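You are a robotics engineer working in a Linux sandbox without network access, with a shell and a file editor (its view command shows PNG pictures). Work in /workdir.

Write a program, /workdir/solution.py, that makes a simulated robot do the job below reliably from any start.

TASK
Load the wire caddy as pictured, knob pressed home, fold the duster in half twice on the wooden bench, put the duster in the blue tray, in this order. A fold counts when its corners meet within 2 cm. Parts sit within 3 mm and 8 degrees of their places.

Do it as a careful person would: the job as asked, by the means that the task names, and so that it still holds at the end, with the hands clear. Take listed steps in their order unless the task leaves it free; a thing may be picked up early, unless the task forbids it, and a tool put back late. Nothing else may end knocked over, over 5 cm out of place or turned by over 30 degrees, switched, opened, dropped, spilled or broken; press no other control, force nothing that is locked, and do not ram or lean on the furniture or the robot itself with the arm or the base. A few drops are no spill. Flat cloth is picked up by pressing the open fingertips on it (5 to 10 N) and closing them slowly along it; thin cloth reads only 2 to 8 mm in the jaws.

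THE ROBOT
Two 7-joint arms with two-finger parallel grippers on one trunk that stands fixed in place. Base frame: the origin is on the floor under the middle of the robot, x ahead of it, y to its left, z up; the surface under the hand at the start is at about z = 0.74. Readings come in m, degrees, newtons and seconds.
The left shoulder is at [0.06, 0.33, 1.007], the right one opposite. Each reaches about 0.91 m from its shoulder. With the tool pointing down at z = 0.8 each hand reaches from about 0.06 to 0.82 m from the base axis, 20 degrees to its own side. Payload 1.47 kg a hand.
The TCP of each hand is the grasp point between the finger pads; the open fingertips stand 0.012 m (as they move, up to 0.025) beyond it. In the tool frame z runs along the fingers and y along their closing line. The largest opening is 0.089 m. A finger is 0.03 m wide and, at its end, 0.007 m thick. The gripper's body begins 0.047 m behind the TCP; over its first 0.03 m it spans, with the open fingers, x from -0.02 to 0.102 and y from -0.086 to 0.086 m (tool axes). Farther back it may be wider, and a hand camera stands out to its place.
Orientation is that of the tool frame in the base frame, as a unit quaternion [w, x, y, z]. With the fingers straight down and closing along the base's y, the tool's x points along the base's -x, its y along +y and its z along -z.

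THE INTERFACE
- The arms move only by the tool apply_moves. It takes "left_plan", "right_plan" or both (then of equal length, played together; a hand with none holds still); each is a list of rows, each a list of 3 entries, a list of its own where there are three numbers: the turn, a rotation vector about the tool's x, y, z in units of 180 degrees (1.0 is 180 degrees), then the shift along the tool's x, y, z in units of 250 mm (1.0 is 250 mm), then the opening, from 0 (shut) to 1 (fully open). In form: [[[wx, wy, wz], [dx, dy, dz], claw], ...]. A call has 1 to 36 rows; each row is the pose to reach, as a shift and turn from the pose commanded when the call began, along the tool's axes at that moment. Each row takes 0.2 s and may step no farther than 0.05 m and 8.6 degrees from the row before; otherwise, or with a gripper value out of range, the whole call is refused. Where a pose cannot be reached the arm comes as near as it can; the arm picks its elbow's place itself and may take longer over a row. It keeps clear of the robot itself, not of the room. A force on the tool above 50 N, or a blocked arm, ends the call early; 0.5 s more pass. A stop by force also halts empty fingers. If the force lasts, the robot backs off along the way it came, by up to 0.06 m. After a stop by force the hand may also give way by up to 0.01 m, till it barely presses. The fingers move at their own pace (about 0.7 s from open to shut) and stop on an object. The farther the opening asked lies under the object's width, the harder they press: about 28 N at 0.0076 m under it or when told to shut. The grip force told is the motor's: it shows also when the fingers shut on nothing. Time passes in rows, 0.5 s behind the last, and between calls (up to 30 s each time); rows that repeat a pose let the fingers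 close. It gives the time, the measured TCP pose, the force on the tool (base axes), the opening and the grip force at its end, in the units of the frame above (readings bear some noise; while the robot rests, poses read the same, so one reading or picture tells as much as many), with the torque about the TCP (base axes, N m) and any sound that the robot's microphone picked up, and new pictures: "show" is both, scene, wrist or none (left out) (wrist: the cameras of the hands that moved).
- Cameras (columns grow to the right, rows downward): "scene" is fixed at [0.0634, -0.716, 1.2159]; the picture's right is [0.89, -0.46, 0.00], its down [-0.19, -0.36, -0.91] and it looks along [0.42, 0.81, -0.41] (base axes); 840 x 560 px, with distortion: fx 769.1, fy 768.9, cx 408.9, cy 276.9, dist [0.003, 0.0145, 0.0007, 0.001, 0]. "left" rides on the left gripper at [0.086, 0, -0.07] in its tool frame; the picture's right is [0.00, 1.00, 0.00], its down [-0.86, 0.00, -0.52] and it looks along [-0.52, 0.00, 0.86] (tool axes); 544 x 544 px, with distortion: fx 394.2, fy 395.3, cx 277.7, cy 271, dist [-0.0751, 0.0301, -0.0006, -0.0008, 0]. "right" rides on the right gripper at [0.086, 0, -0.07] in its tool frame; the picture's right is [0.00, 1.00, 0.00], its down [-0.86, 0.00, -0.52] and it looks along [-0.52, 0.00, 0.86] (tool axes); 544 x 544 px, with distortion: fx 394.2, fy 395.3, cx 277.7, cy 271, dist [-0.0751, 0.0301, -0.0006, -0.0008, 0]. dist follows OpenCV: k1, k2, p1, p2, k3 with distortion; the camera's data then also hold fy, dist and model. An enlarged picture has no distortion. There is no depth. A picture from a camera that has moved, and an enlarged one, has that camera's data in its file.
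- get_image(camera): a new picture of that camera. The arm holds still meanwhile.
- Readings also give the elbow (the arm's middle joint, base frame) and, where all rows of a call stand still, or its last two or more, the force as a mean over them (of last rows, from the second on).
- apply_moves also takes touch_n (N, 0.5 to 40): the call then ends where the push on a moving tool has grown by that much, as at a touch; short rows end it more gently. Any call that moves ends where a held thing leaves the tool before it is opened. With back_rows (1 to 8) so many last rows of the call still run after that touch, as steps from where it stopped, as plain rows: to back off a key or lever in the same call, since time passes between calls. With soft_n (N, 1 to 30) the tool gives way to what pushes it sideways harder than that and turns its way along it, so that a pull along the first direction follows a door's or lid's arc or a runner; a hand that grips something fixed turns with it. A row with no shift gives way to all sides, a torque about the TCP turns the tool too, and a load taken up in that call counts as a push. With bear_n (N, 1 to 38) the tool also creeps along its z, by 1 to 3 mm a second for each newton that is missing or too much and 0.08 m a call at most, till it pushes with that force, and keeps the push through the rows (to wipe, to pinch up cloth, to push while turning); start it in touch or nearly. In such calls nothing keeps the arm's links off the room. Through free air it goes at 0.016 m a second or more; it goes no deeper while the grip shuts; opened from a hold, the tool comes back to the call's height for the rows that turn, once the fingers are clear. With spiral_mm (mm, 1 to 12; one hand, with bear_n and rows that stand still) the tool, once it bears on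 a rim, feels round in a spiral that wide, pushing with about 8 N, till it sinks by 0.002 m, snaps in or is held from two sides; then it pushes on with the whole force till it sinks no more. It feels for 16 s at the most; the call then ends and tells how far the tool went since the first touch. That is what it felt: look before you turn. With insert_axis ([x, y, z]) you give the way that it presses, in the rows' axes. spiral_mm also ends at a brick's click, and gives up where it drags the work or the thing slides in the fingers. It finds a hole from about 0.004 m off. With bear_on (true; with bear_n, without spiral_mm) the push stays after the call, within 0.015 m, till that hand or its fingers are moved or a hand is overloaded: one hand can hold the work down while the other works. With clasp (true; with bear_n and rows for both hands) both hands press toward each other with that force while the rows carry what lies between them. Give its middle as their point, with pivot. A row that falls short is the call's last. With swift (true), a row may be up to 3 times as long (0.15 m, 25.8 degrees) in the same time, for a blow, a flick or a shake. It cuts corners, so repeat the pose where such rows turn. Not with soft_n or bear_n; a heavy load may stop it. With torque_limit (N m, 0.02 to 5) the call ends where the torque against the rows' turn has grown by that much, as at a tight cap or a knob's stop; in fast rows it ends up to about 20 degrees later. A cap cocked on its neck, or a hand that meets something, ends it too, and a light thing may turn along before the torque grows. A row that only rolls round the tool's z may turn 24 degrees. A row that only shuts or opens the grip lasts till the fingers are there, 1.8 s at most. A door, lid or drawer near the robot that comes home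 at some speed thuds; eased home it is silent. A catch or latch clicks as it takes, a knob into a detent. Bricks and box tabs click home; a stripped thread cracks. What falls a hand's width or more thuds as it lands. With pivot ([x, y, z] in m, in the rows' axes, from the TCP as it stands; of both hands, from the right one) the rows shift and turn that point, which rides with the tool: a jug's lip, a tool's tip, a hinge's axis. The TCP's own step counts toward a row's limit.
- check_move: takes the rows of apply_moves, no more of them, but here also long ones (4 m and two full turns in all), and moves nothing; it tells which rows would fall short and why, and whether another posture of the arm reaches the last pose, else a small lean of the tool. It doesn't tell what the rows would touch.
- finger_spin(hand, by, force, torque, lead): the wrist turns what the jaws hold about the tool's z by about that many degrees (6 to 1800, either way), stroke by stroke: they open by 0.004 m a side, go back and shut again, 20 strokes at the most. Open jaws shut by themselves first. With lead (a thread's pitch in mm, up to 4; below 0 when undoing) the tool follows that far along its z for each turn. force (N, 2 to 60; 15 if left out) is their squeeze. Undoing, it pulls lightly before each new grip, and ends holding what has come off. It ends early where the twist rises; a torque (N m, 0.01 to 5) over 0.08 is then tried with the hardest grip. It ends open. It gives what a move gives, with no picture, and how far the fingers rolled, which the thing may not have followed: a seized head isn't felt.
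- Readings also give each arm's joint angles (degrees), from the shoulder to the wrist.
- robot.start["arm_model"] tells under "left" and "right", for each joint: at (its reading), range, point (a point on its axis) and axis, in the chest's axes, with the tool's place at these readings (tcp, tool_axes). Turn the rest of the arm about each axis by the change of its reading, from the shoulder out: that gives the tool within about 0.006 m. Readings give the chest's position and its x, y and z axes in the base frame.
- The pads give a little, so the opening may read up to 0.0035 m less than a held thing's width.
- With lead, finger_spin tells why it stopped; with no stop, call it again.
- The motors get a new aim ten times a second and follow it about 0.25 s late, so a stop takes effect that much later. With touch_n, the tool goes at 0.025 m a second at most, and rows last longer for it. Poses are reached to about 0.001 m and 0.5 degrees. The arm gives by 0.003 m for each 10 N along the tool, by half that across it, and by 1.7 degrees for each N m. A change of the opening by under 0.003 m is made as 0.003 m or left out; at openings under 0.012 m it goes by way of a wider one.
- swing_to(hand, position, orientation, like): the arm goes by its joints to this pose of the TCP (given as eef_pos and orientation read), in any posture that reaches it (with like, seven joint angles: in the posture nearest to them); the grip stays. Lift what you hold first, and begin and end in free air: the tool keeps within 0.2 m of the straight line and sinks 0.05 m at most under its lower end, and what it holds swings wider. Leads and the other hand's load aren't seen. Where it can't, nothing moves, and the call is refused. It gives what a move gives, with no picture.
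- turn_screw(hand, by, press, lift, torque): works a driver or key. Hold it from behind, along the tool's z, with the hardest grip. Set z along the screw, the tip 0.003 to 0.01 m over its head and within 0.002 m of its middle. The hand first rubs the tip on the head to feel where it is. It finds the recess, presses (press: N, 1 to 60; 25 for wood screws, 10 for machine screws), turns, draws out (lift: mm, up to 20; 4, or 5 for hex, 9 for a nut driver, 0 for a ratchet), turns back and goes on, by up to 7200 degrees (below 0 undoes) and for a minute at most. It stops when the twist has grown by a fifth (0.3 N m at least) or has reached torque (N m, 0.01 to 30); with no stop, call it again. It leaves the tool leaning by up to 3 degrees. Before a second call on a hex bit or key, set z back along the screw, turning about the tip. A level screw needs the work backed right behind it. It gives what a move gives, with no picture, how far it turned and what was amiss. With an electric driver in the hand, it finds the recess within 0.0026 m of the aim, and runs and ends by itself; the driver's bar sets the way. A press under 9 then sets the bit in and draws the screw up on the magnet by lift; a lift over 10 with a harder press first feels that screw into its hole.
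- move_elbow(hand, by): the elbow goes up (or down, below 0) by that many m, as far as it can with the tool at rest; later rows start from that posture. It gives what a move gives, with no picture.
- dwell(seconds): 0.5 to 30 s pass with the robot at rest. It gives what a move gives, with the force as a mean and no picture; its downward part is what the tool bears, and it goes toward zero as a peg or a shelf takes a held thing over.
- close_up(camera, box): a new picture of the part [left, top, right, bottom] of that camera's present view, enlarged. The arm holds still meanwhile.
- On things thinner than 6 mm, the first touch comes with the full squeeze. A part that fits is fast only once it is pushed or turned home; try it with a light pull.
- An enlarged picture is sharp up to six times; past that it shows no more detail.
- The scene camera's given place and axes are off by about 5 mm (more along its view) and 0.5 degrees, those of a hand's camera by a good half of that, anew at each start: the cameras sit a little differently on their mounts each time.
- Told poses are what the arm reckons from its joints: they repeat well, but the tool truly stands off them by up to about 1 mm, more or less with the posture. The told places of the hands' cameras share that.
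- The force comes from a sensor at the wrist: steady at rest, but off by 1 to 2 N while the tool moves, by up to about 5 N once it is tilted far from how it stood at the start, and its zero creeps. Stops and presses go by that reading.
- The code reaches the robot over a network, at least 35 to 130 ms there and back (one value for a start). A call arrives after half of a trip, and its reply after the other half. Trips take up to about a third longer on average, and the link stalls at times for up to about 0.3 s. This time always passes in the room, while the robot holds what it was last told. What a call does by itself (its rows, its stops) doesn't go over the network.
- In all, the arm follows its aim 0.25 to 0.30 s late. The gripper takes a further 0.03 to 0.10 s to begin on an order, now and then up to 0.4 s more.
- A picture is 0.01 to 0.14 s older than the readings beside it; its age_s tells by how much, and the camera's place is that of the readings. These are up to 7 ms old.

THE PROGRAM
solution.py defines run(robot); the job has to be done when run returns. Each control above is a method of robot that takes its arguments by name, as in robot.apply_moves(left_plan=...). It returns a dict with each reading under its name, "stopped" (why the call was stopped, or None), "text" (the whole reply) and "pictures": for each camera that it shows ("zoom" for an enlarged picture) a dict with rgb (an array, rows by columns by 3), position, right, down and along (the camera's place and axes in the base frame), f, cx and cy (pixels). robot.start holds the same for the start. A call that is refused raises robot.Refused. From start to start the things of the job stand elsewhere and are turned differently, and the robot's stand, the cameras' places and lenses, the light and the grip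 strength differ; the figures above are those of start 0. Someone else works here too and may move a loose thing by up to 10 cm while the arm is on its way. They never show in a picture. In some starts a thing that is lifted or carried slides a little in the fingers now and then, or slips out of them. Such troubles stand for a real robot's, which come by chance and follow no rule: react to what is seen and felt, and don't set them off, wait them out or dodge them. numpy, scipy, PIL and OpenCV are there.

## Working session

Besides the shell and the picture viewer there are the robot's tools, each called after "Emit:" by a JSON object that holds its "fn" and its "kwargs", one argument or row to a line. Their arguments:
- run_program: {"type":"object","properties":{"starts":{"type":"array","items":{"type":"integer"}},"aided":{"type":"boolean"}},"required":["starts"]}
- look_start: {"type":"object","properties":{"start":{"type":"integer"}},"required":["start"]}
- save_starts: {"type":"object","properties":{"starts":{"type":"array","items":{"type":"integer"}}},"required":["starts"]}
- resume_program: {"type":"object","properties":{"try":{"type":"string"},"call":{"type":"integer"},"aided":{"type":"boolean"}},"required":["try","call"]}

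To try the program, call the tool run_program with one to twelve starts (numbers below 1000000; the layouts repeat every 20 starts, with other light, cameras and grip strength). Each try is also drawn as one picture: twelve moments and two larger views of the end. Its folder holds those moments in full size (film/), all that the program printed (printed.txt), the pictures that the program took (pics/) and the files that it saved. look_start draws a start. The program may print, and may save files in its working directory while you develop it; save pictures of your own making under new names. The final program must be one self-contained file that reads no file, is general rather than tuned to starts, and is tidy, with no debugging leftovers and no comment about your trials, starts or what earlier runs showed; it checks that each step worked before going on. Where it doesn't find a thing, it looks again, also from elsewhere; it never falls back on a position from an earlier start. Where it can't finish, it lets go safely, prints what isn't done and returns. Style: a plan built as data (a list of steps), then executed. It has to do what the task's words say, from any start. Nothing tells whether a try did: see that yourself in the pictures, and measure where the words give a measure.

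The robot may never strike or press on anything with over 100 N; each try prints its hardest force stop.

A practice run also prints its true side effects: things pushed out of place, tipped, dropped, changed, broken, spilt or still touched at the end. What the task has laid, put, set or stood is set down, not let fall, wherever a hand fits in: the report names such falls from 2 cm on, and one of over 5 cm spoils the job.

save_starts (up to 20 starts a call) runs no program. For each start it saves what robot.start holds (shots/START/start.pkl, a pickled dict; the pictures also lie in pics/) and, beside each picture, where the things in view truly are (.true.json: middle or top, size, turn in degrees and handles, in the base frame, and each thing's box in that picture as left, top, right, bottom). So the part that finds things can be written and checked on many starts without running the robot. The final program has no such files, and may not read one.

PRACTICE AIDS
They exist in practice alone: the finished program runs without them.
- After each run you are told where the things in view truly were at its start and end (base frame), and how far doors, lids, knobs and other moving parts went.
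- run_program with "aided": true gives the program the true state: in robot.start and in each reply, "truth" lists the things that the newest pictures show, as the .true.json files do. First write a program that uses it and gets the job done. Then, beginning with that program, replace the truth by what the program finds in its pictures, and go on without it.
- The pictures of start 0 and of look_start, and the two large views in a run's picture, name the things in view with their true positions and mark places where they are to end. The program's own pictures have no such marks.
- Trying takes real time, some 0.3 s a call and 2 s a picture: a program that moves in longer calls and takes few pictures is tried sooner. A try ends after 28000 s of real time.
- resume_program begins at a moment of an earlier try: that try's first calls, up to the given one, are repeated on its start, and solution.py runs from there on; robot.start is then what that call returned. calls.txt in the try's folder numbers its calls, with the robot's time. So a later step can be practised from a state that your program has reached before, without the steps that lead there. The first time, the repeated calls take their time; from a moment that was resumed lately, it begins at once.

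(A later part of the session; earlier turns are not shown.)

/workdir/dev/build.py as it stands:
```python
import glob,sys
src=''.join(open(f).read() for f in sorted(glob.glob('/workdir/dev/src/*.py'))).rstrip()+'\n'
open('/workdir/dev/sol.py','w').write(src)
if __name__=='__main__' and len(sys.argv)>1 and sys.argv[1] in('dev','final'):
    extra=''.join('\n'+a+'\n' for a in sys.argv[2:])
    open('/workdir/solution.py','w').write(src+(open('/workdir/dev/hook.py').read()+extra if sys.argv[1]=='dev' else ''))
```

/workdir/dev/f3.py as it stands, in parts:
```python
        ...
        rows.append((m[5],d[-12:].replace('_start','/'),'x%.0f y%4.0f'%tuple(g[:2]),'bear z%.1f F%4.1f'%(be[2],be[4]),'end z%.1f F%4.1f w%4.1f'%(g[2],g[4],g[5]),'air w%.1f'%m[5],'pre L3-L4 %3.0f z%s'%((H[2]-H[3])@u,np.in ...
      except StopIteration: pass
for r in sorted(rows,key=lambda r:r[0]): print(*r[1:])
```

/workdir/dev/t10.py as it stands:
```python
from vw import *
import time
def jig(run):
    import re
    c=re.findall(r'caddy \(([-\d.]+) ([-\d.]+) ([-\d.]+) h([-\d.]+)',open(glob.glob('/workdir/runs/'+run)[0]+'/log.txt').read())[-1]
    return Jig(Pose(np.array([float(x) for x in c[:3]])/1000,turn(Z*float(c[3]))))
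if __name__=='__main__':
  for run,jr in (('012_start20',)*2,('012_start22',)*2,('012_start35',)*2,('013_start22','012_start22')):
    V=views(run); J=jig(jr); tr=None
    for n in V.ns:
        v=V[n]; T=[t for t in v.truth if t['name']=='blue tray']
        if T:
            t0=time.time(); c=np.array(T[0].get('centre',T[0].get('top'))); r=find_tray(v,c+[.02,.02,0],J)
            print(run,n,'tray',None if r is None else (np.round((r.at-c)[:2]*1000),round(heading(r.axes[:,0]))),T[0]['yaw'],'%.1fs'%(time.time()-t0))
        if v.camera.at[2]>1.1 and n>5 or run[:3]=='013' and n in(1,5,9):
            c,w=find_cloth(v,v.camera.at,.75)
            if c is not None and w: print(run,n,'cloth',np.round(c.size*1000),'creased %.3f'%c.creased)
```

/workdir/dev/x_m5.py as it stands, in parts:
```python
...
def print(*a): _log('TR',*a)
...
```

Emit:
{"fn": "run_program", "kwargs": {
  "starts": [220,221,222,223,224,225,226,227,228,229,230,236],
  "aided": true
}}

```text
start 220: the program ran to its end; ended at 175 s after 83 calls; force stops 0; side effects: none; picture: runs/036_start220/film.png
truly, at the start (base frame, m): wire reel middle [0.408, 0.529, 0.763], turned -90.0 degrees; wire reel middle [0.424, 0.344, 0.763], turned -171.0 degrees; wire reel middle [0.281, 0.517, 0.76], turned -162.0 degrees; wire reel middle [0.398, 0.469, 0.763], turned -7.0 degrees; wire reel middle [0.321, 0.338, 0.763], turned 103.0 degrees; wire reel middle [0.328, 0.445, 0.763], turned -90.0 degrees; top bar middle [0.469, 0.467, 0.758], turned -90.0 degrees; knob middle [0.355, 0.397, 0.759], turned -98.0 degrees; duster middle [0.46, 0.151, 0.758], its own corners [[0.4, 0.165, 0.743], [0.442, 0.083, 0.743], [0.553, 0.069, 0.743], [0.481, 0.3, 0.746]], 44% lying open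; wooden bench top [0.645, 0.165, 0.74], turned -90.0 degrees; blue tray top [0.39, -0.197, 0.744], turned -88.0 degrees; wire caddy board middle [0.44, 0.445, 0.748], turned -90.0 degrees; wire caddy middle [0.545, 0.445, 0.793], turned -90.0 degrees; red plug middle [0.519, 0.626, 0.746], turned -1.0 degrees; red plug middle [0.561, 0.626, 0.746], turned -179.0 degrees; black plug middle [0.594, 0.626, 0.746], turned -1.0 degrees
truly, at the end (base frame, m): wire reel middle [0.408, 0.529, 0.763], turned -90.0 degrees; wire reel middle [0.424, 0.344, 0.763], turned -171.0 degrees; wire reel middle [0.281, 0.517, 0.76], turned -162.0 degrees; wire reel middle [0.398, 0.469, 0.763], turned -7.0 degrees; wire reel middle [0.321, 0.338, 0.763], turned 103.0 degrees; wire reel middle [0.328, 0.445, 0.763], turned -90.0 degrees; top bar middle [0.469, 0.467, 0.758], turned -90.0 degrees; knob middle [0.355, 0.397, 0.759], turned -98.0 degrees; duster middle [0.385, -0.196, 0.756], its own corners [[0.323, -0.253, 0.768], [0.319, -0.252, 0.747], [0.321, -0.262, 0.752], [0.321, -0.263, 0.762]], 26% lying open; wooden bench top [0.645, 0.165, 0.74], turned -90.0 degrees; blue tray top [0.39, -0.197, 0.744], turned -88.0 degrees; wire caddy board middle [0.44, 0.445, 0.748], turned -90.0 degrees; wire caddy middle [0.545, 0.445, 0.793], turned -90.0 degrees; red plug middle [0.519, 0.626, 0.746], turned -1.0 degrees; red plug middle [0.561, 0.626, 0.746], turned -179.0 degrees; blue tray middle [0.39, -0.197, 0.752], turned -88.0 degrees
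The caddy is loaded, and the duster lies folded in the tray.

start 221: the program ran to its end; ended at 158 s after 81 calls; force stops 0; side effects: none; picture: runs/036_start221/film.png
truly, at the start (base frame, m): wire reel middle [0.408, 0.429, 0.763], turned -90.0 degrees; wire reel middle [0.449, 0.491, 0.759], turned -2.0 degrees; wire reel middle [0.279, 0.463, 0.759], turned -16.0 degrees; wire reel middle [0.408, 0.345, 0.763], turned -90.0 degrees; wire reel middle [0.373, 0.247, 0.763], turned 178.0 degrees; wire reel middle [0.299, 0.364, 0.763], turned 95.0 degrees; top bar middle [0.469, 0.367, 0.758], turned -90.0 degrees; knob middle [0.365, 0.489, 0.75], turned 2.0 degrees; duster middle [0.46, 0.051, 0.758], its own corners [[0.4, 0.065, 0.743], [0.442, -0.017, 0.743], [0.553, -0.031, 0.743], [0.481, 0.2, 0.746]], 44% lying open; wooden bench top [0.645, 0.065, 0.74], turned -90.0 degrees; blue tray top [0.398, -0.299, 0.744], turned -88.0 degrees; red plug middle [0.519, 0.526, 0.746], turned -1.0 degrees; wire caddy leaflet middle [0.707, 0.031, 0.873], turned -90.0 degrees; wire caddy board middle [0.44, 0.345, 0.748], turned -90.0 degrees; red plug middle [0.561, 0.526, 0.746], turned -179.0 degrees; red lead middle [0.54, 0.608, 0.743]
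truly, at the end (base frame, m): wire reel middle [0.408, 0.429, 0.763], turned -90.0 degrees; wire reel middle [0.449, 0.491, 0.759], turned -2.0 degrees; wire reel middle [0.279, 0.463, 0.759], turned -16.0 degrees; wire reel middle [0.408, 0.345, 0.763], turned -90.0 degrees; wire reel middle [0.373, 0.247, 0.763], turned 178.0 degrees; wire reel middle [0.299, 0.364, 0.763], turned 95.0 degrees; top bar middle [0.469, 0.367, 0.758], turned -90.0 degrees; knob middle [0.365, 0.489, 0.75], turned 2.0 degrees; duster middle [0.396, -0.294, 0.756], its own corners [[0.33, -0.345, 0.767], [0.331, -0.351, 0.747], [0.332, -0.357, 0.752], [0.331, -0.357, 0.761]], 27% lying open; wooden bench top [0.645, 0.065, 0.74], turned -90.0 degrees; blue tray top [0.399, -0.299, 0.744], turned -88.0 degrees; wire caddy board middle [0.44, 0.345, 0.748], turned -90.0 degrees; blue tray middle [0.399, -0.299, 0.752], turned -88.0 degrees; red plug middle [0.519, 0.526, 0.746], turned -1.0 degrees; wire caddy middle [0.545, 0.345, 0.793], turned -90.0 degrees; red plug middle [0.561, 0.526, 0.746], turned -179.0 degrees
The caddy is loaded, and the duster lies folded in the tray.

start 222: the program ran to its end; ended at 173 s after 82 calls; force stops 0; side effects: none; picture: runs/036_start222/film.png
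truly, at the start (base frame, m): wire reel middle [0.493, 0.552, 0.763], turned 86.0 degrees; wire reel middle [0.492, 0.314, 0.763], turned -177.0 degrees; wire reel middle [0.428, 0.529, 0.763], turned -90.0 degrees; wire reel middle [0.508, 0.445, 0.763], turned -90.0 degrees; wire reel middle [0.383, 0.305, 0.76], turned 54.0 degrees; wire reel middle [0.433, 0.409, 0.763], turned 26.0 degrees; top bar middle [0.569, 0.467, 0.758], turned -90.0 degrees; knob middle [0.564, 0.361, 0.759], turned -54.0 degrees; duster middle [0.56, 0.151, 0.758], its own corners [[0.5, 0.165, 0.743], [0.542, 0.083, 0.743], [0.653, 0.069, 0.743], [0.581, 0.3, 0.746]], 44% lying open; wooden bench top [0.745, 0.165, 0.74], turned -90.0 degrees; blue tray top [0.508, -0.216, 0.744], turned -90.0 degrees; wire caddy board middle [0.54, 0.445, 0.748], turned -90.0 degrees; blue tray middle [0.508, -0.216, 0.752], turned -90.0 degrees; red plug middle [0.619, 0.626, 0.746], turned -1.0 degrees
truly, at the end (base frame, m): wire reel middle [0.493, 0.552, 0.763], turned 86.0 degrees; wire reel middle [0.492, 0.314, 0.763], turned -177.0 degrees; wire reel middle [0.428, 0.529, 0.763], turned -90.0 degrees; wire reel middle [0.508, 0.445, 0.763], turned -90.0 degrees; wire reel middle [0.383, 0.305, 0.76], turned 54.0 degrees; wire reel middle [0.433, 0.409, 0.763], turned 26.0 degrees; top bar middle [0.569, 0.467, 0.758], turned -90.0 degrees; knob middle [0.564, 0.361, 0.759], turned -54.0 degrees; duster middle [0.504, -0.215, 0.756], its own corners [[0.441, -0.268, 0.768], [0.44, -0.274, 0.747], [0.442, -0.28, 0.752], [0.441, -0.28, 0.762]], 26% lying open; wooden bench top [0.745, 0.165, 0.74], turned -90.0 degrees; blue tray top [0.508, -0.216, 0.744], turned -90.0 degrees; wire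 caddy board middle [0.54, 0.445, 0.748], turned -90.0 degrees; wire caddy middle [0.645, 0.445, 0.793], turned -90.0 degrees; blue tray middle [0.508, -0.216, 0.752], turned -90.0 degrees; red plug middle [0.619, 0.626, 0.746], turned -1.0 degrees
The caddy is loaded, and the duster lies folded in the tray.

start 223: the program ran to its end; ended at 174 s after 89 calls; force stops 0; side effects: none; picture: runs/036_start223/film.png
truly, at the start (base frame, m): wire reel middle [0.463, 0.492, 0.763], turned 175.0 degrees; wire reel middle [0.508, 0.311, 0.763], turned -90.0 degrees; wire reel middle [0.379, 0.516, 0.759], turned 121.0 degrees; wire reel middle [0.508, 0.395, 0.763], turned -90.0 degrees; wire reel middle [0.432, 0.283, 0.763], turned -178.0 degrees; wire reel middle [0.381, 0.372, 0.76], turned 90.0 degrees; top bar middle [0.569, 0.417, 0.758], turned -90.0 degrees; knob middle [0.381, 0.433, 0.75], turned -89.0 degrees; duster middle [0.56, 0.101, 0.758], its own corners [[0.5, 0.115, 0.743], [0.542, 0.033, 0.743], [0.653, 0.019, 0.743], [0.581, 0.25, 0.746]], 44% lying open; wooden bench top [0.745, 0.115, 0.74], turned -90.0 degrees; blue tray top [0.481, -0.267, 0.744], turned -93.0 degrees; wire caddy board middle [0.54, 0.395, 0.748], turned -90.0 degrees; red plug middle [0.619, 0.576, 0.746], turned -1.0 degrees; wire caddy middle [0.645, 0.395, 0.793], turned -90.0 degrees; red plug middle [0.661, 0.576, 0.746], turned -179.0 degrees; red lead middle [0.64, 0.658, 0.743]
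truly, at the end (base frame, m): wire reel middle [0.463, 0.492, 0.763], turned 175.0 degrees; wire reel middle [0.508, 0.311, 0.763], turned -90.0 degrees; wire reel middle [0.379, 0.516, 0.759], turned 121.0 degrees; wire reel middle [0.508, 0.395, 0.763], turned -90.0 degrees; wire reel middle [0.432, 0.283, 0.763], turned -178.0 degrees; wire reel middle [0.381, 0.372, 0.76], turned 90.0 degrees; top bar middle [0.569, 0.417, 0.758], turned -90.0 degrees; knob middle [0.381, 0.433, 0.75], turned -89.0 degrees; duster middle [0.48, -0.263, 0.756], its own corners [[0.415, -0.318, 0.767], [0.414, -0.313, 0.747], [0.412, -0.324, 0.75], [0.413, -0.328, 0.762]], 27% lying open; wooden bench top [0.745, 0.115, 0.74], turned -90.0 degrees; blue tray top [0.481, -0.267, 0.744], turned -93.0 degrees; wire caddy board middle [0.54, 0.395, 0.748], turned -90.0 degrees; blue tray middle [0.481, -0.267, 0.752], turned -93.0 degrees; red plug middle [0.619, 0.576, 0.746], turned -1.0 degrees; wire caddy middle [0.645, 0.395, 0.793], turned -90.0 degrees; red plug middle [0.661, 0.576, 0.746], turned -179.0 degrees
The caddy is loaded, and the duster lies folded in the tray.

start 224: the program ran to its end; ended at 156 s after 81 calls; force stops 0; side effects: none; picture: runs/036_start224/film.png
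truly, at the start (base frame, m): wire reel middle [0.436, 0.418, 0.763], turned -5.0 degrees; wire reel middle [0.477, 0.221, 0.763], turned -101.0 degrees; wire reel middle [0.347, 0.419, 0.763], turned 162.0 degrees; wire reel middle [0.458, 0.345, 0.763], turned -90.0 degrees; wire reel middle [0.354, 0.275, 0.763], turned 32.0 degrees; wire reel middle [0.378, 0.345, 0.763], turned -90.0 degrees; top bar middle [0.528, 0.438, 0.758], turned 96.0 degrees; knob middle [0.37, 0.19, 0.75], turned -174.0 degrees; duster middle [0.51, 0.051, 0.758], its own corners [[0.45, 0.065, 0.743], [0.492, -0.017, 0.743], [0.603, -0.031, 0.743], [0.531, 0.2, 0.746]], 44% lying open; wooden bench top [0.695, 0.065, 0.74], turned -90.0 degrees; wire caddy board middle [0.49, 0.345, 0.748], turned -90.0 degrees; wire caddy leaflet middle [0.771, 0.066, 0.873], turned -89.0 degrees; wire caddy middle [0.595, 0.345, 0.793], turned -90.0 degrees; red plug middle [0.569, 0.526, 0.746], turned -1.0 degrees; red plug middle [0.611, 0.526, 0.746], turned -179.0 degrees; black plug middle [0.644, 0.526, 0.746], turned -1.0 degrees
truly, at the end (base frame, m): wire reel middle [0.436, 0.418, 0.763], turned -5.0 degrees; wire reel middle [0.477, 0.221, 0.763], turned -101.0 degrees; wire reel middle [0.347, 0.419, 0.763], turned 162.0 degrees; wire reel middle [0.458, 0.345, 0.763], turned -90.0 degrees; wire reel middle [0.354, 0.275, 0.763], turned 32.0 degrees; wire reel middle [0.378, 0.345, 0.763], turned -90.0 degrees; top bar middle [0.528, 0.438, 0.758], turned 96.0 degrees; knob middle [0.37, 0.19, 0.75], turned -174.0 degrees; duster middle [0.431, -0.29, 0.756], its own corners [[0.374, -0.352, 0.767], [0.371, -0.346, 0.747], [0.371, -0.359, 0.749], [0.372, -0.362, 0.763]], 26%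 lying open; wooden bench top [0.695, 0.065, 0.74], turned -90.0 degrees; blue tray top [0.434, -0.298, 0.744], turned -89.0 degrees; blue tray middle [0.434, -0.298, 0.752], turned -89.0 degrees; wire caddy board middle [0.49, 0.345, 0.748], turned -90.0 degrees; red plug middle [0.569, 0.526, 0.746], turned -1.0 degrees; wire caddy middle [0.595, 0.345, 0.793], turned -90.0 degrees; red plug middle [0.611, 0.526, 0.746], turned -179.0 degrees
The caddy is loaded, and the duster lies folded in the tray.

start 225: the program ran to its end; ended at 175 s after 82 calls; force stops 0; side effects: none; picture: runs/036_start225/film.png
truly, at the start (base frame, m): wire reel middle [0.489, 0.395, 0.763], turned -171.0 degrees; wire reel middle [0.508, 0.211, 0.763], turned -90.0 degrees; wire reel middle [0.404, 0.44, 0.76], turned -73.0 degrees; wire reel middle [0.498, 0.294, 0.763], turned 123.0 degrees; wire reel middle [0.415, 0.181, 0.763], turned -24.0 degrees; wire reel middle [0.409, 0.292, 0.763], turned -76.0 degrees; top bar middle [0.569, 0.317, 0.758], turned -90.0 degrees; knob middle [0.534, 0.151, 0.748], turned -110.0 degrees; duster middle [0.56, 0.001, 0.758], its own corners [[0.5, 0.015, 0.743], [0.542, -0.067, 0.743], [0.654, -0.081, 0.743], [0.581, 0.15, 0.746]], 44% lying open; wooden bench top [0.745, 0.015, 0.74], turned -90.0 degrees; blue tray top [0.494, -0.341, 0.744], turned -97.0 degrees; blue tray middle [0.494, -0.341, 0.752], turned -97.0 degrees; wire caddy board middle [0.54, 0.295, 0.748], turned -90.0 degrees; wire caddy leaflet middle [0.821, 0.002, 0.873], turned -91.0 degrees; wire caddy middle [0.645, 0.295, 0.793], turned -90.0 degrees
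truly, at the end (base frame, m): wire reel middle [0.508, 0.211, 0.763], turned -90.0 degrees; wire reel middle [0.498, 0.294, 0.763], turned 123.0 degrees; wire reel middle [0.415, 0.181, 0.763], turned -24.0 degrees; wire reel middle [0.409, 0.292, 0.763], turned -76.0 degrees; top bar middle [0.569, 0.317, 0.758], turned -90.0 degrees; knob middle [0.534, 0.151, 0.748], turned -110.0 degrees; duster middle [0.493, -0.339, 0.756], its own corners [[0.423, -0.385, 0.765], [0.421, -0.388, 0.747], [0.421, -0.396, 0.752], [0.422, -0.396, 0.762]], 26% lying open; wooden bench top [0.745, 0.015, 0.74], turned -90.0 degrees; blue tray top [0.494, -0.341, 0.744], turned -97.0 degrees; blue tray middle [0.494, -0.341, 0.752], turned -97.0 degrees; wire caddy board middle [0.54, 0.295, 0.748], turned -90.0 degrees; wire caddy middle [0.645, 0.295, 0.793], turned -90.0 degrees
The caddy is loaded, and the duster lies folded in the tray.

start 226: the program ran to its end; ended at 172 s after 83 calls; force stops 0; side effects: none; picture: runs/036_start226/film.png
truly, at the start (base frame, m): wire reel middle [0.408, 0.529, 0.763], turned -90.0 degrees; wire reel middle [0.432, 0.345, 0.763], turned -145.0 degrees; wire reel middle [0.343, 0.588, 0.76], turned -42.0 degrees; wire reel middle [0.408, 0.445, 0.763], turned -90.0 degrees; wire reel middle [0.299, 0.357, 0.763], turned 57.0 degrees; wire reel middle [0.317, 0.469, 0.763], turned -100.0 degrees; top bar middle [0.469, 0.467, 0.758], turned -90.0 degrees; knob middle [0.522, 0.316, 0.759], turned 46.0 degrees; duster middle [0.46, 0.151, 0.758], its own corners [[0.4, 0.165, 0.743], [0.442, 0.083, 0.743], [0.553, 0.069, 0.743], [0.481, 0.3, 0.746]], 44% lying open; wooden bench top [0.645, 0.165,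 0.74], turned -90.0 degrees; blue tray top [0.383, -0.193, 0.744], turned -92.0 degrees; wire caddy board middle [0.44, 0.445, 0.748], turned -90.0 degrees; wire caddy middle [0.545, 0.445, 0.793], turned -90.0 degrees; red plug middle [0.519, 0.626, 0.746], turned -1.0 degrees; blue tray middle [0.383, -0.193, 0.752], turned -92.0 degrees; wire caddy leaflet middle [0.716, 0.169, 0.873], turned -93.0 degrees
truly, at the end (base frame, m): wire reel middle [0.408, 0.529, 0.763], turned -90.0 degrees; wire reel middle [0.432, 0.345, 0.763], turned -145.0 degrees; wire reel middle [0.343, 0.588, 0.76], turned -42.0 degrees; wire reel middle [0.408, 0.445, 0.763], turned -90.0 degrees; wire reel middle [0.299, 0.357, 0.763], turned 57.0 degrees; wire reel middle [0.317, 0.469, 0.763], turned -100.0 degrees; top bar middle [0.469, 0.467, 0.758], turned -90.0 degrees; knob middle [0.522, 0.316, 0.759], turned 46.0 degrees; duster middle [0.379, -0.187, 0.756], its own corners [[0.312, -0.238, 0.767], [0.307, -0.244, 0.747], [0.31, -0.247, 0.752], [0.318, -0.251, 0.762]], 27% lying open; wooden bench top [0.645, 0.165, 0.74], turned -90.0 degrees; blue tray top [0.383, -0.193, 0.744], turned -92.0 degrees; wire caddy board middle [0.44, 0.445, 0.748], turned -90.0 degrees; wire caddy middle [0.545, 0.445, 0.793], turned -90.0 degrees; red plug middle [0.519, 0.626, 0.746], turned -1.0 degrees; red plug middle [0.561, 0.626, 0.746], turned -179.0 degrees; blue tray middle [0.383, -0.193, 0.752], turned -92.0 degrees
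The caddy is loaded, and the duster lies folded in the tray.

start 227: the program ran to its end; ended at 232 s after 117 calls; force stops 0; side effects: none; picture: runs/036_start227/film.png
truly, at the start (base frame, m): wire reel middle [0.558, 0.529, 0.763], turned -90.0 degrees; wire reel middle [0.647, 0.298, 0.759], turned 176.0 degrees; wire reel middle [0.429, 0.582, 0.759], turned -40.0 degrees; wire reel middle [0.558, 0.445, 0.763], turned -90.0 degrees; wire reel middle [0.468, 0.299, 0.759], turned 143.0 degrees; wire reel middle [0.449, 0.454, 0.763], turned 35.0 degrees; top bar middle [0.619, 0.467, 0.758], turned -90.0 degrees; knob middle [0.529, 0.287, 0.75], turned 170.0 degrees; duster middle [0.61, 0.15, 0.758], its own corners [[0.55, 0.165, 0.743], [0.592, 0.083, 0.743], [0.704, 0.068, 0.743], [0.627, 0.282, 0.762]], 44% lying open; wooden bench top [0.795, 0.165, 0.74], turned -90.0 degrees; blue tray top [0.544, -0.212, 0.744], turned -94.0 degrees; blue tray middle [0.544, -0.212, 0.752], turned -94.0 degrees; wire caddy board middle [0.59, 0.445, 0.748], turned -90.0 degrees
truly, at the end (base frame, m): wire reel middle [0.558, 0.529, 0.763], turned -90.0 degrees; wire reel middle [0.647, 0.298, 0.759], turned 176.0 degrees; wire reel middle [0.429, 0.582, 0.759], turned -40.0 degrees; wire reel middle [0.558, 0.445, 0.763], turned -90.0 degrees; wire reel middle [0.468, 0.299, 0.759], turned 143.0 degrees; wire reel middle [0.449, 0.454, 0.763], turned 35.0 degrees; top bar middle [0.619, 0.467, 0.758], turned -90.0 degrees; knob middle [0.529, 0.287, 0.75], turned 170.0 degrees; duster middle [0.544, -0.209, 0.757], its own corners [[0.477, -0.265, 0.747], [0.471, -0.263, 0.766], [0.48, -0.27, 0.76], [0.486, -0.275,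 0.75]], 27% lying open; wooden bench top [0.795, 0.165, 0.74], turned -90.0 degrees; blue tray top [0.544, -0.212, 0.744], turned -94.0 degrees; wire caddy board middle [0.59, 0.445, 0.748], turned -90.0 degrees; blue tray middle [0.544, -0.212, 0.752], turned -94.0 degrees; wire caddy middle [0.695, 0.445, 0.793], turned -90.0 degrees
The caddy is loaded, and the duster lies folded in the tray.

start 228: the program ran to its end; ended at 186 s after 83 calls; force stops 0; side effects: none; picture: runs/036_start228/film.png
truly, at the start (base frame, m): wire reel middle [0.434, 0.523, 0.763], turned 167.0 degrees; wire reel middle [0.458, 0.361, 0.763], turned -90.0 degrees; wire reel middle [0.361, 0.521, 0.763], turned -57.0 degrees; wire reel middle [0.417, 0.437, 0.763], turned 59.0 degrees; wire reel middle [0.351, 0.323, 0.763], turned -3.0 degrees; wire reel middle [0.346, 0.447, 0.763], turned 24.0 degrees; top bar middle [0.519, 0.467, 0.758], turned -90.0 degrees; knob middle [0.499, 0.3, 0.75], turned 0.0 degrees; duster middle [0.51, 0.151, 0.758], its own corners [[0.45, 0.165, 0.743], [0.492, 0.083, 0.743], [0.603, 0.069, 0.743], [0.531, 0.3, 0.746]], 44% lying open; wooden bench top [0.695, 0.165, 0.74], turned -90.0 degrees; blue tray top [0.442, -0.215, 0.744], turned -101.0 degrees; wire caddy leaflet middle [0.756, 0.179, 0.873], turned -89.0 degrees; blue tray middle [0.442, -0.215, 0.752], turned -101.0 degrees; wire caddy board middle [0.49, 0.445, 0.748], turned -90.0 degrees; wire caddy middle [0.595, 0.445, 0.793], turned -90.0 degrees; red plug middle [0.569, 0.626, 0.746], turned -1.0 degrees
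truly, at the end (base frame, m): wire reel middle [0.458, 0.361, 0.763], turned -90.0 degrees; wire reel middle [0.361, 0.521, 0.763], turned -57.0 degrees; wire reel middle [0.417, 0.437, 0.763], turned 59.0 degrees; wire reel middle [0.351, 0.323, 0.763], turned -3.0 degrees; wire reel middle [0.346, 0.447, 0.763], turned 24.0 degrees; top bar middle [0.519, 0.467, 0.758], turned -90.0 degrees; knob middle [0.499, 0.3, 0.75], turned 0.0 degrees; duster middle [0.444, -0.212, 0.756], its own corners [[0.369, -0.25, 0.767], [0.366, -0.253, 0.747], [0.368, -0.26, 0.752], [0.365, -0.26, 0.761]], 27% lying open; wooden bench top [0.695, 0.165, 0.74], turned -90.0 degrees; blue tray top [0.442, -0.215, 0.744], turned -101.0 degrees; wire caddy board middle [0.49, 0.445, 0.748], turned -90.0 degrees; wire caddy middle [0.595, 0.445, 0.793], turned -90.0 degrees; blue tray middle [0.442, -0.215, 0.752], turned -101.0 degrees; red plug middle [0.569, 0.626, 0.746], turned -1.0 degrees; red plug middle [0.611, 0.626, 0.746], turned -179.0 degrees; black plug middle [0.644, 0.626, 0.746], turned -1.0 degrees
The caddy is loaded, and the duster lies folded in the tray.

start 229: the program ran to its end; ended at 174 s after 80 calls; force stops 0; side effects: none; picture: runs/036_start229/film.png
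truly, at the start (base frame, m): wire reel middle [0.437, 0.402, 0.763], turned -177.0 degrees; wire reel middle [0.458, 0.211, 0.763], turned -90.0 degrees; wire reel middle [0.366, 0.177, 0.763], turned 5.0 degrees; wire reel middle [0.458, 0.295, 0.763], turned -90.0 degrees; wire reel middle [0.523, 0.179, 0.763], turned 102.0 degrees; wire reel middle [0.33, 0.297, 0.76], turned 25.0 degrees; top bar middle [0.519, 0.317, 0.758], turned -90.0 degrees; knob middle [0.505, 0.422, 0.759], turned 176.0 degrees; duster middle [0.51, 0.001, 0.758], its own corners [[0.45, 0.015, 0.743], [0.492, -0.067, 0.743], [0.603, -0.081, 0.743], [0.531, 0.15, 0.746]], 44% lying open; wooden bench top [0.695, 0.015, 0.74], turned -90.0 degrees; blue tray top [0.436, -0.348, 0.744], turned -90.0 degrees; wire caddy board middle [0.49, 0.295, 0.748], turned -90.0 degrees; wire caddy middle [0.595, 0.295, 0.793], turned -90.0 degrees; red plug middle [0.569, 0.476, 0.746], turned -1.0 degrees; red plug middle [0.611, 0.476, 0.746], turned -179.0 degrees; black plug middle [0.644, 0.476, 0.746], turned -1.0 degrees
truly, at the end (base frame, m): wire reel middle [0.437, 0.402, 0.763], turned -177.0 degrees; wire reel middle [0.458, 0.211, 0.763], turned -90.0 degrees; wire reel middle [0.366, 0.177, 0.763], turned 5.0 degrees; wire reel middle [0.458, 0.295, 0.763], turned -90.0 degrees; wire reel middle [0.523, 0.179, 0.763], turned 102.0 degrees; wire reel middle [0.33, 0.297, 0.76], turned 25.0 degrees; top bar middle [0.519, 0.317, 0.758], turned -90.0 degrees; knob middle [0.505, 0.422, 0.759], turned 176.0 degrees; duster middle [0.434, -0.339, 0.757], its own corners [[0.372, -0.407, 0.763], [0.366, -0.384, 0.748], [0.374, -0.397, 0.749], [0.373, -0.411, 0.754]], 27% lying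 open; wooden bench top [0.695, 0.015, 0.74], turned -90.0 degrees; blue tray top [0.436, -0.347, 0.744], turned -90.0 degrees; blue tray middle [0.436, -0.347, 0.752], turned -90.0 degrees; wire caddy board middle [0.49, 0.295, 0.748], turned -90.0 degrees; red plug middle [0.569, 0.476, 0.746], turned -1.0 degrees; red lead middle [0.59, 0.558, 0.743]; red plug middle [0.611, 0.476, 0.746], turned -179.0 degrees
The caddy is loaded, and the duster lies folded in the tray.

start 230: the program ran to its end; ended at 197 s after 93 calls; force stops 0; side effects: none; picture: runs/036_start230/film.png
truly, at the start (base frame, m): wire reel middle [0.359, 0.479, 0.763], turned 134.0 degrees; wire reel middle [0.41, 0.25, 0.76], turned -88.0 degrees; wire reel middle [0.279, 0.477, 0.759], turned 161.0 degrees; wire reel middle [0.408, 0.395, 0.763], turned -90.0 degrees; wire reel middle [0.341, 0.263, 0.763], turned -77.0 degrees; wire reel middle [0.293, 0.404, 0.763], turned -11.0 degrees; top bar middle [0.469, 0.417, 0.758], turned -90.0 degrees; knob middle [0.407, 0.343, 0.759], turned -69.0 degrees; duster middle [0.457, 0.132, 0.758], its own corners [[0.397, 0.146, 0.743], [0.443, 0.068, 0.743], [0.548, 0.046, 0.746], [0.481, 0.271, 0.769]], 46% lying open; wooden bench top [0.645, 0.115, 0.74], turned -90.0 degrees; blue tray top [0.382, -0.254, 0.744], turned -88.0 degrees; wire caddy board middle [0.44, 0.395, 0.748], turned -90.0 degrees; red plug middle [0.519, 0.576, 0.746], turned -1.0 degrees; red plug middle [0.561, 0.576, 0.746], turned -179.0 degrees; wire caddy middle [0.545, 0.395, 0.793], turned -90.0 degrees; red lead middle [0.54, 0.658, 0.743]
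truly, at the end (base frame, m): wire reel middle [0.359, 0.479, 0.763], turned 134.0 degrees; wire reel middle [0.41, 0.25, 0.76], turned -88.0 degrees; wire reel middle [0.279, 0.477, 0.759], turned 161.0 degrees; wire reel middle [0.408, 0.395, 0.763], turned -90.0 degrees; wire reel middle [0.341, 0.263, 0.763], turned -77.0 degrees; wire reel middle [0.293, 0.404, 0.763], turned -11.0 degrees; top bar middle [0.469, 0.417, 0.758], turned -90.0 degrees; knob middle [0.407, 0.343, 0.759], turned -69.0 degrees; duster middle [0.379, -0.251, 0.756], its own corners [[0.318, -0.309, 0.765], [0.316, -0.312, 0.747], [0.321, -0.32, 0.752], [0.316, -0.319, 0.759]], 26% lying open; wooden bench top [0.645, 0.115, 0.74], turned -90.0 degrees; blue tray top [0.382, -0.254, 0.744], turned -88.0 degrees; wire caddy board middle [0.44, 0.395, 0.748], turned -90.0 degrees; wire caddy middle [0.545, 0.395, 0.793], turned -90.0 degrees; red plug middle [0.519, 0.576, 0.746], turned -1.0 degrees; blue tray middle [0.382, -0.254, 0.752], turned -88.0 degrees; red plug middle [0.561, 0.576, 0.746], turned -179.0 degrees
The caddy is loaded, and the duster lies folded in the tray.

start 236: the program ran to its end; ended at 167 s after 80 calls; force stops 0; side effects: none; picture: runs/036_start236/film.png
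truly, at the start (base frame, m): wire reel middle [0.413, 0.399, 0.763], turned 27.0 degrees; wire reel middle [0.408, 0.211, 0.763], turned -90.0 degrees; wire reel middle [0.296, 0.421, 0.763], turned 31.0 degrees; wire reel middle [0.408, 0.295, 0.763], turned -90.0 degrees; wire reel middle [0.299, 0.178, 0.763], turned 179.0 degrees; wire reel middle [0.304, 0.275, 0.763], turned 57.0 degrees; top bar middle [0.469, 0.317, 0.758], turned -90.0 degrees; knob middle [0.469, 0.187, 0.759], turned -90.0 degrees; duster middle [0.46, 0.001, 0.758], its own corners [[0.4, 0.015, 0.743], [0.442, -0.067, 0.743], [0.553, -0.081, 0.743], [0.481, 0.15, 0.746]], 44% lying open; wooden bench top [0.645, 0.015, 0.74], turned -90.0 degrees; blue tray top [0.404, -0.377, 0.744], turned -90.0 degrees; wire caddy leaflet middle [0.717, 0.006, 0.873], turned -91.0 degrees; wire caddy board middle [0.44, 0.295, 0.748], turned -90.0 degrees; wire caddy middle [0.545, 0.295, 0.793], turned -90.0 degrees; red plug middle [0.519, 0.476, 0.746], turned -1.0 degrees; red plug middle [0.561, 0.476, 0.746], turned -179.0 degrees
truly, at the end (base frame, m): wire reel middle [0.413, 0.399, 0.763], turned 27.0 degrees; wire reel middle [0.408, 0.211, 0.763], turned -90.0 degrees; wire reel middle [0.296, 0.421, 0.763], turned 31.0 degrees; wire reel middle [0.408, 0.295, 0.763], turned -90.0 degrees; wire reel middle [0.299, 0.178, 0.763], turned 179.0 degrees; wire reel middle [0.304, 0.275, 0.763], turned 57.0 degrees; top bar middle [0.469, 0.317, 0.758], turned -90.0 degrees; knob middle [0.469, 0.187, 0.759], turned -90.0 degrees; duster middle [0.405, -0.372, 0.756], its own corners [[0.336, -0.423, 0.765], [0.338, -0.428, 0.747], [0.34, -0.434, 0.751], [0.338, -0.436, 0.76]], 26%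 lying open; blue tray top [0.404, -0.377, 0.744], turned -90.0 degrees; blue tray middle [0.404, -0.377, 0.752], turned -90.0 degrees; wire caddy board middle [0.44, 0.295, 0.748], turned -90.0 degrees; wire caddy middle [0.545, 0.295, 0.793], turned -90.0 degrees
The caddy is loaded, and the duster lies folded in the tray.
```

```bash
cd /workdir/dev; python3 qs.py '036_*' | sed "s/({bite:0.042},{})//"; python3 f3.py '036_*'
```

```text
220  SW SW H16 w7.6 SW Q[-1 -5  4] x6 s134/139 =10 | w13.6 SW Q[-10 -11  -1] x4 s130/137 =11 | 
221  H15 w7.6 Q[ 1 -2  9] x3 s133/137 =11 | w12.9 Q[-6 -6  6] x2 s131/134 =12 | 
222  SW H11 w10.0 Q[ 2  0 10] x4 s132/136 =10 | w12.8 Q[-6 -6  6] x2 s130/134 =12 | 
223  SW H19 w7.2 Q[-2 -8 -1] x9 s134/141 =9 | w10.3 Q[-11 -15  -5] x3 s131/139 =15 | 
224  H19 w7.2 Q[-3 -7 -1] x11 s134/140 =11 | w10.4 Q[-13 -16  -6] x3 s131/138 =16 | 
225  SW SW H14 w8.4 SW Q[-3 -5  4] x3 s133/139 =9 | w12.7 Q[-8 -8  3] x2 s130/136 =11 | 
226  SW SW H14 w10.4 SW Q[ 3 -3  8] x10 s135/139 =12 | w13.7 SW Q[-3 -7  6] x11 s132/136 =14 | 
227  H26 w8.0 Q[-4 -1  4] x12 s134/137 =14 | SW w12.0 Q[-9 -5  2] x16 s130/136 =19 | 
228  SW SW H16 w8.2 SW Q[-1 -4  6] x4 s133/138 =11 | w13.3 SW Q[-6 -7  4] x4 s131/136 =11 | 
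229  SW H14 w8.8 Q[  1 -14  -6] x8 s135/140 =16 | w12.4 Q[-13 -27 -23] x8 s134/139 =28 | 
230  SW H14 w10.1 SW Q[-3 -6  4] x5 s134/139 =11 | w12.3 Q[-8 -7  3] x5 s131/135 =11 | 
236  SW H12 w7.9 Q[-3 -5  5] x2 s134/141 =10 | w12.9 Q[-6 -8  5] x5 s130/137 =13 | 
036/223 x435 y 166 bear z766.0 F 7.4 end z766.5 F 5.4 w 7.2 air w6.5 pre L3-L4 -17 z[8 7] Q [-2 -8  0]
036/221 x339 y 125 bear z765.6 F 8.7 end z766.3 F 9.4 w 7.6 air w6.8 pre L3-L4 -13 z[10  5] Q [ 1 -2  9]
036/224 x385 y 125 bear z765.9 F 7.4 end z766.2 F 4.6 w 7.2 air w6.8 pre L3-L4 -15 z[8 6] Q [-3 -7 -1]
036/229 x389 y  70 bear z765.7 F 7.5 end z766.8 F 8.5 w 8.8 air w6.8 pre L3-L4 -13 z[10  6] Q [  1 -14  -6]
036/228 x388 y 214 bear z765.2 F 8.3 end z766.1 F 5.3 w 8.2 air w7.0 pre L3-L4 -14 z[8 4] Q [-1 -4  6]
036/220 x334 y 222 bear z765.6 F 8.9 end z766.1 F 7.4 w 7.6 air w7.1 pre L3-L4 -15 z[8 5] Q [-1 -5  4]
036/227 x487 y 215 bear z765.4 F 6.6 end z766.2 F 5.1 w 8.0 air w7.2 pre L3-L4 -15 z[11  3] Q [-4 -1  4]
036/236 x335 y  57 bear z766.1 F 8.6 end z766.3 F 7.0 w 7.9 air w7.3 pre L3-L4 -11 z[11  7] Q [-3 -5  5]
036/225 x446 y  86 bear z766.2 F 7.5 end z766.9 F 6.6 w 8.4 air w7.6 pre L3-L4 -12 z[13  7] Q [-3 -5  4]
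036/230 x342 y 169 bear z766.3 F 8.3 end z767.5 F 5.4 w10.1 air w9.1 pre L3-L4 -11 z[13  6] Q [-3 -6  4]
036/226 x347 y 222 bear z765.1 F11.2 end z766.9 F16.1 w10.4 air w9.2 pre L3-L4 -12 z[10  5] Q [ 3 -3  8]
036/222 x444 y 216 bear z765.6 F 7.8 end z767.1 F 5.6 w10.0 air w9.5 pre L3-L4  -9 z[11  4] Q [ 2  0 10]
```

```bash
cd /workdir/dev; python3 f3.py '01[0-9]_*,02[0-9]_*,030_*' | cut -c1-140 | awk 'NR<=45'; python3 f3.py '01[0-9]_*,02[0-9]_*,030_*' | wc -l; cat /workdir/runs/032*/printed.txt | grep -v '\[\[' | head; grep -l 'duster is not in the fingers' /workdir/runs/0*/log.txt
```

```text
0
0 0.0121 [-0.6  1.7  4.4] [342.  235.6 767.7]
5 0.0084 [-1.3 -0.2  4. ] [341.6 234.9 767.5]
6 0.0081 [ 0.   0.1 -0.5] [340.7 225.3 798.8]
7 0.0068 [-0.9  0.6 -1.1] [342.2 168.3 848.8]
8 0.0059 [-0.4  0.2 -1. ] [341.5  56.8 840.8]
/workdir/runs/012_start22/log.txt
/workdir/runs/012_start35/log.txt
/workdir/runs/020_start89/log.txt
/workdir/runs/030_start141/log.txtTraceback (most recent call last):
  File "/workdir/dev/f3.py", line 18, in <module>
    be,g,m=P(S[i-2]),P(S[i-1]),P(S[i+1])
           ~^^^^^^^^
  File "/workdir/dev/f3.py", line 17, in <lambda>
    P=lambda l:[float(x) for x in re.search(r'<([-\d.]+) ([-\d.]+) ([-\d.]+) y-?\d+ l([-\d.]+).*F\[.*, (.*?)\] w([\d.]+)',l).groups()]
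                                  ^^^^^^^^^^^^^^^^^^^^^^^^^^^^^^^^^^^^^^^^^^^^^^^^^^^^^^^^^^^^^^^^^^^^^^^^^^^^^^^^^^^^^^^^^^^^^^^^^
AttributeError: 'NoneType' object has no attribute 'groups'
Traceback (most recent call last):
  File "/workdir/dev/f3.py", line 18, in <module>
    be,g,m=P(S[i-2]),P(S[i-1]),P(S[i+1])
           ~^^^^^^^^
  File "/workdir/dev/f3.py", line 17, in <lambda>
    P=lambda l:[float(x) for x in re.search(r'<([-\d.]+) ([-\d.]+) ([-\d.]+) y-?\d+ l([-\d.]+).*F\[.*, (.*?)\] w([\d.]+)',l).groups()]
                                  ^^^^^^^^^^^^^^^^^^^^^^^^^^^^^^^^^^^^^^^^^^^^^^^^^^^^^^^^^^^^^^^^^^^^^^^^^^^^^^^^^^^^^^^^^^^^^^^^^
AttributeError: 'NoneType' object has no attribute 'groups'
```

```bash
cd /workdir/dev; sed -i 's/except StopIteration: pass/except (StopIteration,AttributeError): pass/' f3.py; python3 f3.py '01[0-9]_*,02[0-9]_*,030_*' | cut -c1-140 | awk 'NR<=32'; python3 f3.py '01[0-9]_*,02[0-9]_*,030_*' | wc -l; grep -B3 -h 'duster is not in the fingers' /workdir/runs/0{12_start22,12_start35,20_start89}/log.txt | cut -c1-200 | head -30
```

```text
/020/88 x390 y 205 bear z765.6 F 8.5 end z768.6 F 9.5 w 7.6 air w5.6 pre L3-L4  -5 z[12  6] Q [ 0 -6 11]
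/020/83 x441 y 162 bear z766.0 F 6.1 end z768.4 F10.5 w 8.4 air w6.4 pre L3-L4  -6 z[11  5] Q [  0 -17  -4]
030/141 x342 y 129 bear z767.2 F 8.6 end z767.4 F 4.7 w 8.8 air w6.4 pre L3-L4  -6 z[13  7] Q [  1 -22  -9]
030/146 x342 y 235 bear z767.3 F 4.7 end z767.8 F 3.5 w 8.7 air w6.5 pre L3-L4  -7 z[12  7] Q [  0 -19 -11]
/018/60 x339 y 226 bear z765.2 F11.1 end z767.8 F10.2 w 9.7 air w6.6 pre L3-L4  -7 z[8 3] Q [  1 -13  -1]
021/108 x388 y 211 bear z766.4 F12.4 end z766.5 F 6.6 w 7.4 air w6.6 pre L3-L4  -9 z[11  6] Q [-5 -7  4]
/020/84 x388 y 122 bear z767.2 F 6.9 end z766.4 F 6.2 w 7.3 air w6.7 pre L3-L4  -9 z[14  5] Q [-2 -6  6]
021/103 x438 y 170 bear z766.9 F 7.0 end z766.2 F 4.5 w 7.6 air w6.7 pre L3-L4  -9 z[14  5] Q [-4 -7  4]
025/126 x334 y 231 bear z767.5 F 6.4 end z766.8 F 1.3 w 7.1 air w6.7 pre L3-L4 -11 z[9 7] Q [-4 -6  3]
025/134 x387 y 122 bear z767.0 F 7.4 end z766.3 F 5.1 w 7.2 air w6.7 pre L3-L4  -9 z[10  6] Q [-5 -8  2]
/020/96 x344 y  55 bear z765.5 F 9.8 end z768.2 F11.7 w 8.4 air w6.8 pre L3-L4  -7 z[8 3] Q [  1 -13  -1]
021/101 x336 y 131 bear z766.9 F 6.7 end z766.4 F 1.5 w 7.6 air w6.8 pre L3-L4 -13 z[14  7] Q [-3 -6  4]
021/112 x438 y 176 bear z766.9 F 8.4 end z766.5 F 6.4 w 7.5 air w6.8 pre L3-L4  -9 z[10  5] Q [-4 -8  3]
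025/120 x338 y 224 bear z766.3 F10.5 end z766.6 F 1.7 w 7.5 air w6.9 pre L3-L4 -11 z[9 4] Q [-5 -8  3]
021/104 x388 y 128 bear z766.0 F 7.6 end z765.1 F 7.0 w 7.5 air w7.1 pre L3-L4 -10 z[9 5] Q [-3 -6  4]
021/118 x387 y 171 bear z766.6 F 8.6 end z766.3 F 7.4 w 7.7 air w7.1 pre L3-L4  -9 z[11  4] Q [-5 -8  2]
025/137 x383 y 179 bear z766.4 F 7.5 end z765.9 F 5.2 w 7.7 air w7.1 pre L3-L4 -11 z[10  6] Q [-3 -6  4]
/020/80 x339 y 218 bear z764.6 F13.3 end z767.8 F11.6 w 9.6 air w7.2 pre L3-L4  -8 z[11  6] Q [ -4 -13  -1]
/020/86 x339 y 221 bear z764.9 F13.5 end z768.5 F 9.6 w 8.1 air w7.2 pre L3-L4  -9 z[10  5] Q [ -3 -17  -7]
025/136 x341 y  60 bear z767.2 F 7.2 end z766.6 F 5.6 w 8.0 air w7.2 pre L3-L4 -12 z[11  6] Q [-2 -3  6]
025/129 x384 y  82 bear z767.1 F 5.1 end z766.4 F 4.8 w 7.6 air w7.3 pre L3-L4 -11 z[10  7] Q [-6 -9  1]
021/100 x333 y 230 bear z765.9 F13.3 end z766.2 F11.6 w 8.2 air w7.4 pre L3-L4 -14 z[10  6] Q [-6 -9 -1]
/018/68 x391 y 214 bear z765.1 F 9.3 end z766.7 F 3.3 w 8.7 air w7.5 pre L3-L4  -5 z[11  3] Q [ 3 -5 13]
025/122 x435 y 214 bear z767.5 F 5.6 end z767.0 F 6.5 w 9.5 air w7.6 pre L3-L4  -6 z[8 4] Q [ 0 -3 10]
030/145 x446 y  92 bear z767.1 F 5.1 end z766.8 F 5.5 w 8.7 air w7.6 pre L3-L4  -1 z[12  3] Q [ 6 -2 17]
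030/147 x477 y 222 bear z766.7 F 7.8 end z767.1 F 5.2 w 9.2 air w7.6 pre L3-L4  -2 z[10  4] Q [ 7 -4 12]
/018/63 x446 y 158 bear z763.7 F 6.2 end z766.5 F 6.1 w 9.2 air w7.8 pre L3-L4  -3 z[9 3] Q [ 4 -1 20]
/020/85 x445 y  77 bear z766.3 F 7.2 end z767.2 F 5.2 w 8.3 air w7.9 pre L3-L4  -9 z[10  5] Q [ -5 -15   0]
021/106 x337 y 236 bear z766.4 F10.9 end z766.8 F10.7 w 8.6 air w7.9 pre L3-L4  -7 z[14  6] Q [-3 -5  7]
021/111 x444 y  81 bear z767.1 F 7.5 end z766.9 F 5.4 w 9.2 air w8.0 pre L3-L4  -6 z[14  7] Q [-3 -6  8]
025/125 x439 y  80 bear z766.4 F 7.9 end z766.4 F 6.2 w 9.2 air w8.0 pre L3-L4  -3 z[12  6] Q [ 2  2 15]
025/139 x439 y 232 bear z766.9 F 6.9 end z766.7 F 4.6 w 8.8 air w8.0 pre L3-L4  -5 z[9 3] Q [ 1  0 14]
48
 146.1    mv r <410.7 -18.0 803.8 y180 l28.4,0.2> F[-0.7, -0.4, -0.5] w58.0  
 148.1    mv r <411.1 -18.8 778.6 y-180 l27.5,-0.2> F[-0.8, -0.8, -0.1] w58.0 {'touch_n': 9} 
 151.3    fg r <412.5 8.6 773.3 y-180 l28.2,-0.5> F[0.1, -3.5, 8.7] w8.8 {'bear_n': 9} 
 151.3 !! pinch SETBACK the duster is not in the fingers
--
 154.7    fg r <412.0 9.2 774.7 y-180 l28.2,-0.5> F[-0.5, -0.4, -0.5] w35.6  
 157.9    mv r <411.2 -13.9 894.0 y-180 l27.8,-0.1> F[-0.3, -0.7, -0.6] w35.6  
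 157.9      OFF right <411.6 -14.5 900.0 y-180 l28.2,-0.5> [125.1 -59 -86.5 135.5 -56.6 43.7 72.5] 
 157.9 !! FAILED the duster is not in the fingers
--
 140.0    mv l <377.7 104.6 799.2 y-180 l-17.9,-0.3> F[-0.1, 0.5, 0.7] w41.6  
 141.8    mv l <378.2 103.9 780.9 y-180 l-17.7,-0.1> F[0.0, 0.4, 2.4] w41.6 {'touch_n': 8} stopped in row 5 (left hand): the force on the tool changed by as much as was asked; the c
 146.3    fg l <378.2 84.2 769.6 y180 l-18.2,-0.3> F[-0.9, 2.5, 7.7] w4.7 {'bear_n': 8} 
 146.3 !! pinch SETBACK the duster is not in the fingers
--
 149.6    fg l <378.8 83.6 772.0 y180 l-18.3,-0.3> F[0.2, -0.6, 4.2] w35.9  
 152.1    mv l <377.5 99.5 895.3 y-180 l-18.3,-0.3> F[-0.2, 0.3, 0.8] w35.9  
 152.1      OFF left <378.5 99.3 900.0 y180 l-18.3,-0.3> [19.4 -14.8 10.3 147.8 28.7 40.9 8.9] 
 152.1 !! FAILED the duster is not in the fingers
--
 128.8    mv l <397.1 -128.6 780.8 y179 l3.9,-0.0> F[0.5, -0.1, 1.7] w40.0 {'touch_n': 7} stopped in row 5 (left hand): the force on the tool changed by as much as was asked; the c
 128.8 come_down -> None
 131.9    fg l <396.8 -111.8 776.7 y179 l3.9,-0.4> F[-0.8, 0.7, 6.8] w0.0 {'bear_n': 7} 
 131.9 !! pinch SETBACK the duster is not in the fingers
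 134.6    fg l <396.7 -112.3 778.7 y179 l4.0,-0.3> F[-0.8, -0.8, 1.9] w36.0  
 137.7    mv l <396.6 -113.1 893.5 y179 l4.0,-0.4> F[-0.1, 0.0, 0.3] w36.0  
 137.7      OFF left <396.5 -115.8 900.0 y179 l4.0,-0.3> [92.4 30.6 -46.9 98.2 21.1 64.4 38.5] 
 137.7 !! FAILED Setback('the duster is not in the fingers')
```

```bash
cd /workdir/dev; cat > f4.py <<'E'
import sys,glob,re,pickle,numpy as np,ast,cv2
exec(open('/workdir/dev/build.py').read().split("if __name__")[0]); exec(src)
print(open('/workdir/dev/mv.py').read()[:900])
E
python3 f4.py
```

```text
from t10 import *
import sys
ims=[];labs=[]
for a in sys.argv[1:]:
    r,n=a.split(':'); r=r.replace('/','_start'); v=views(r)[int(n)]
    im=np.uint8(np.clip(v.rgb[...,::-1],0,255)).copy()
    for p in [t for t in v.truth if t['name']=='duster'][0]['own_corners']: cv2.circle(im,tuple(np.int32(v.project(np.array(p))).tolist()),4,(0,0,255),-1)
    ims.append(im); labs.append(a)
mont(ims,4,'/workdir/tmp/a.png',0.8,labs)
```

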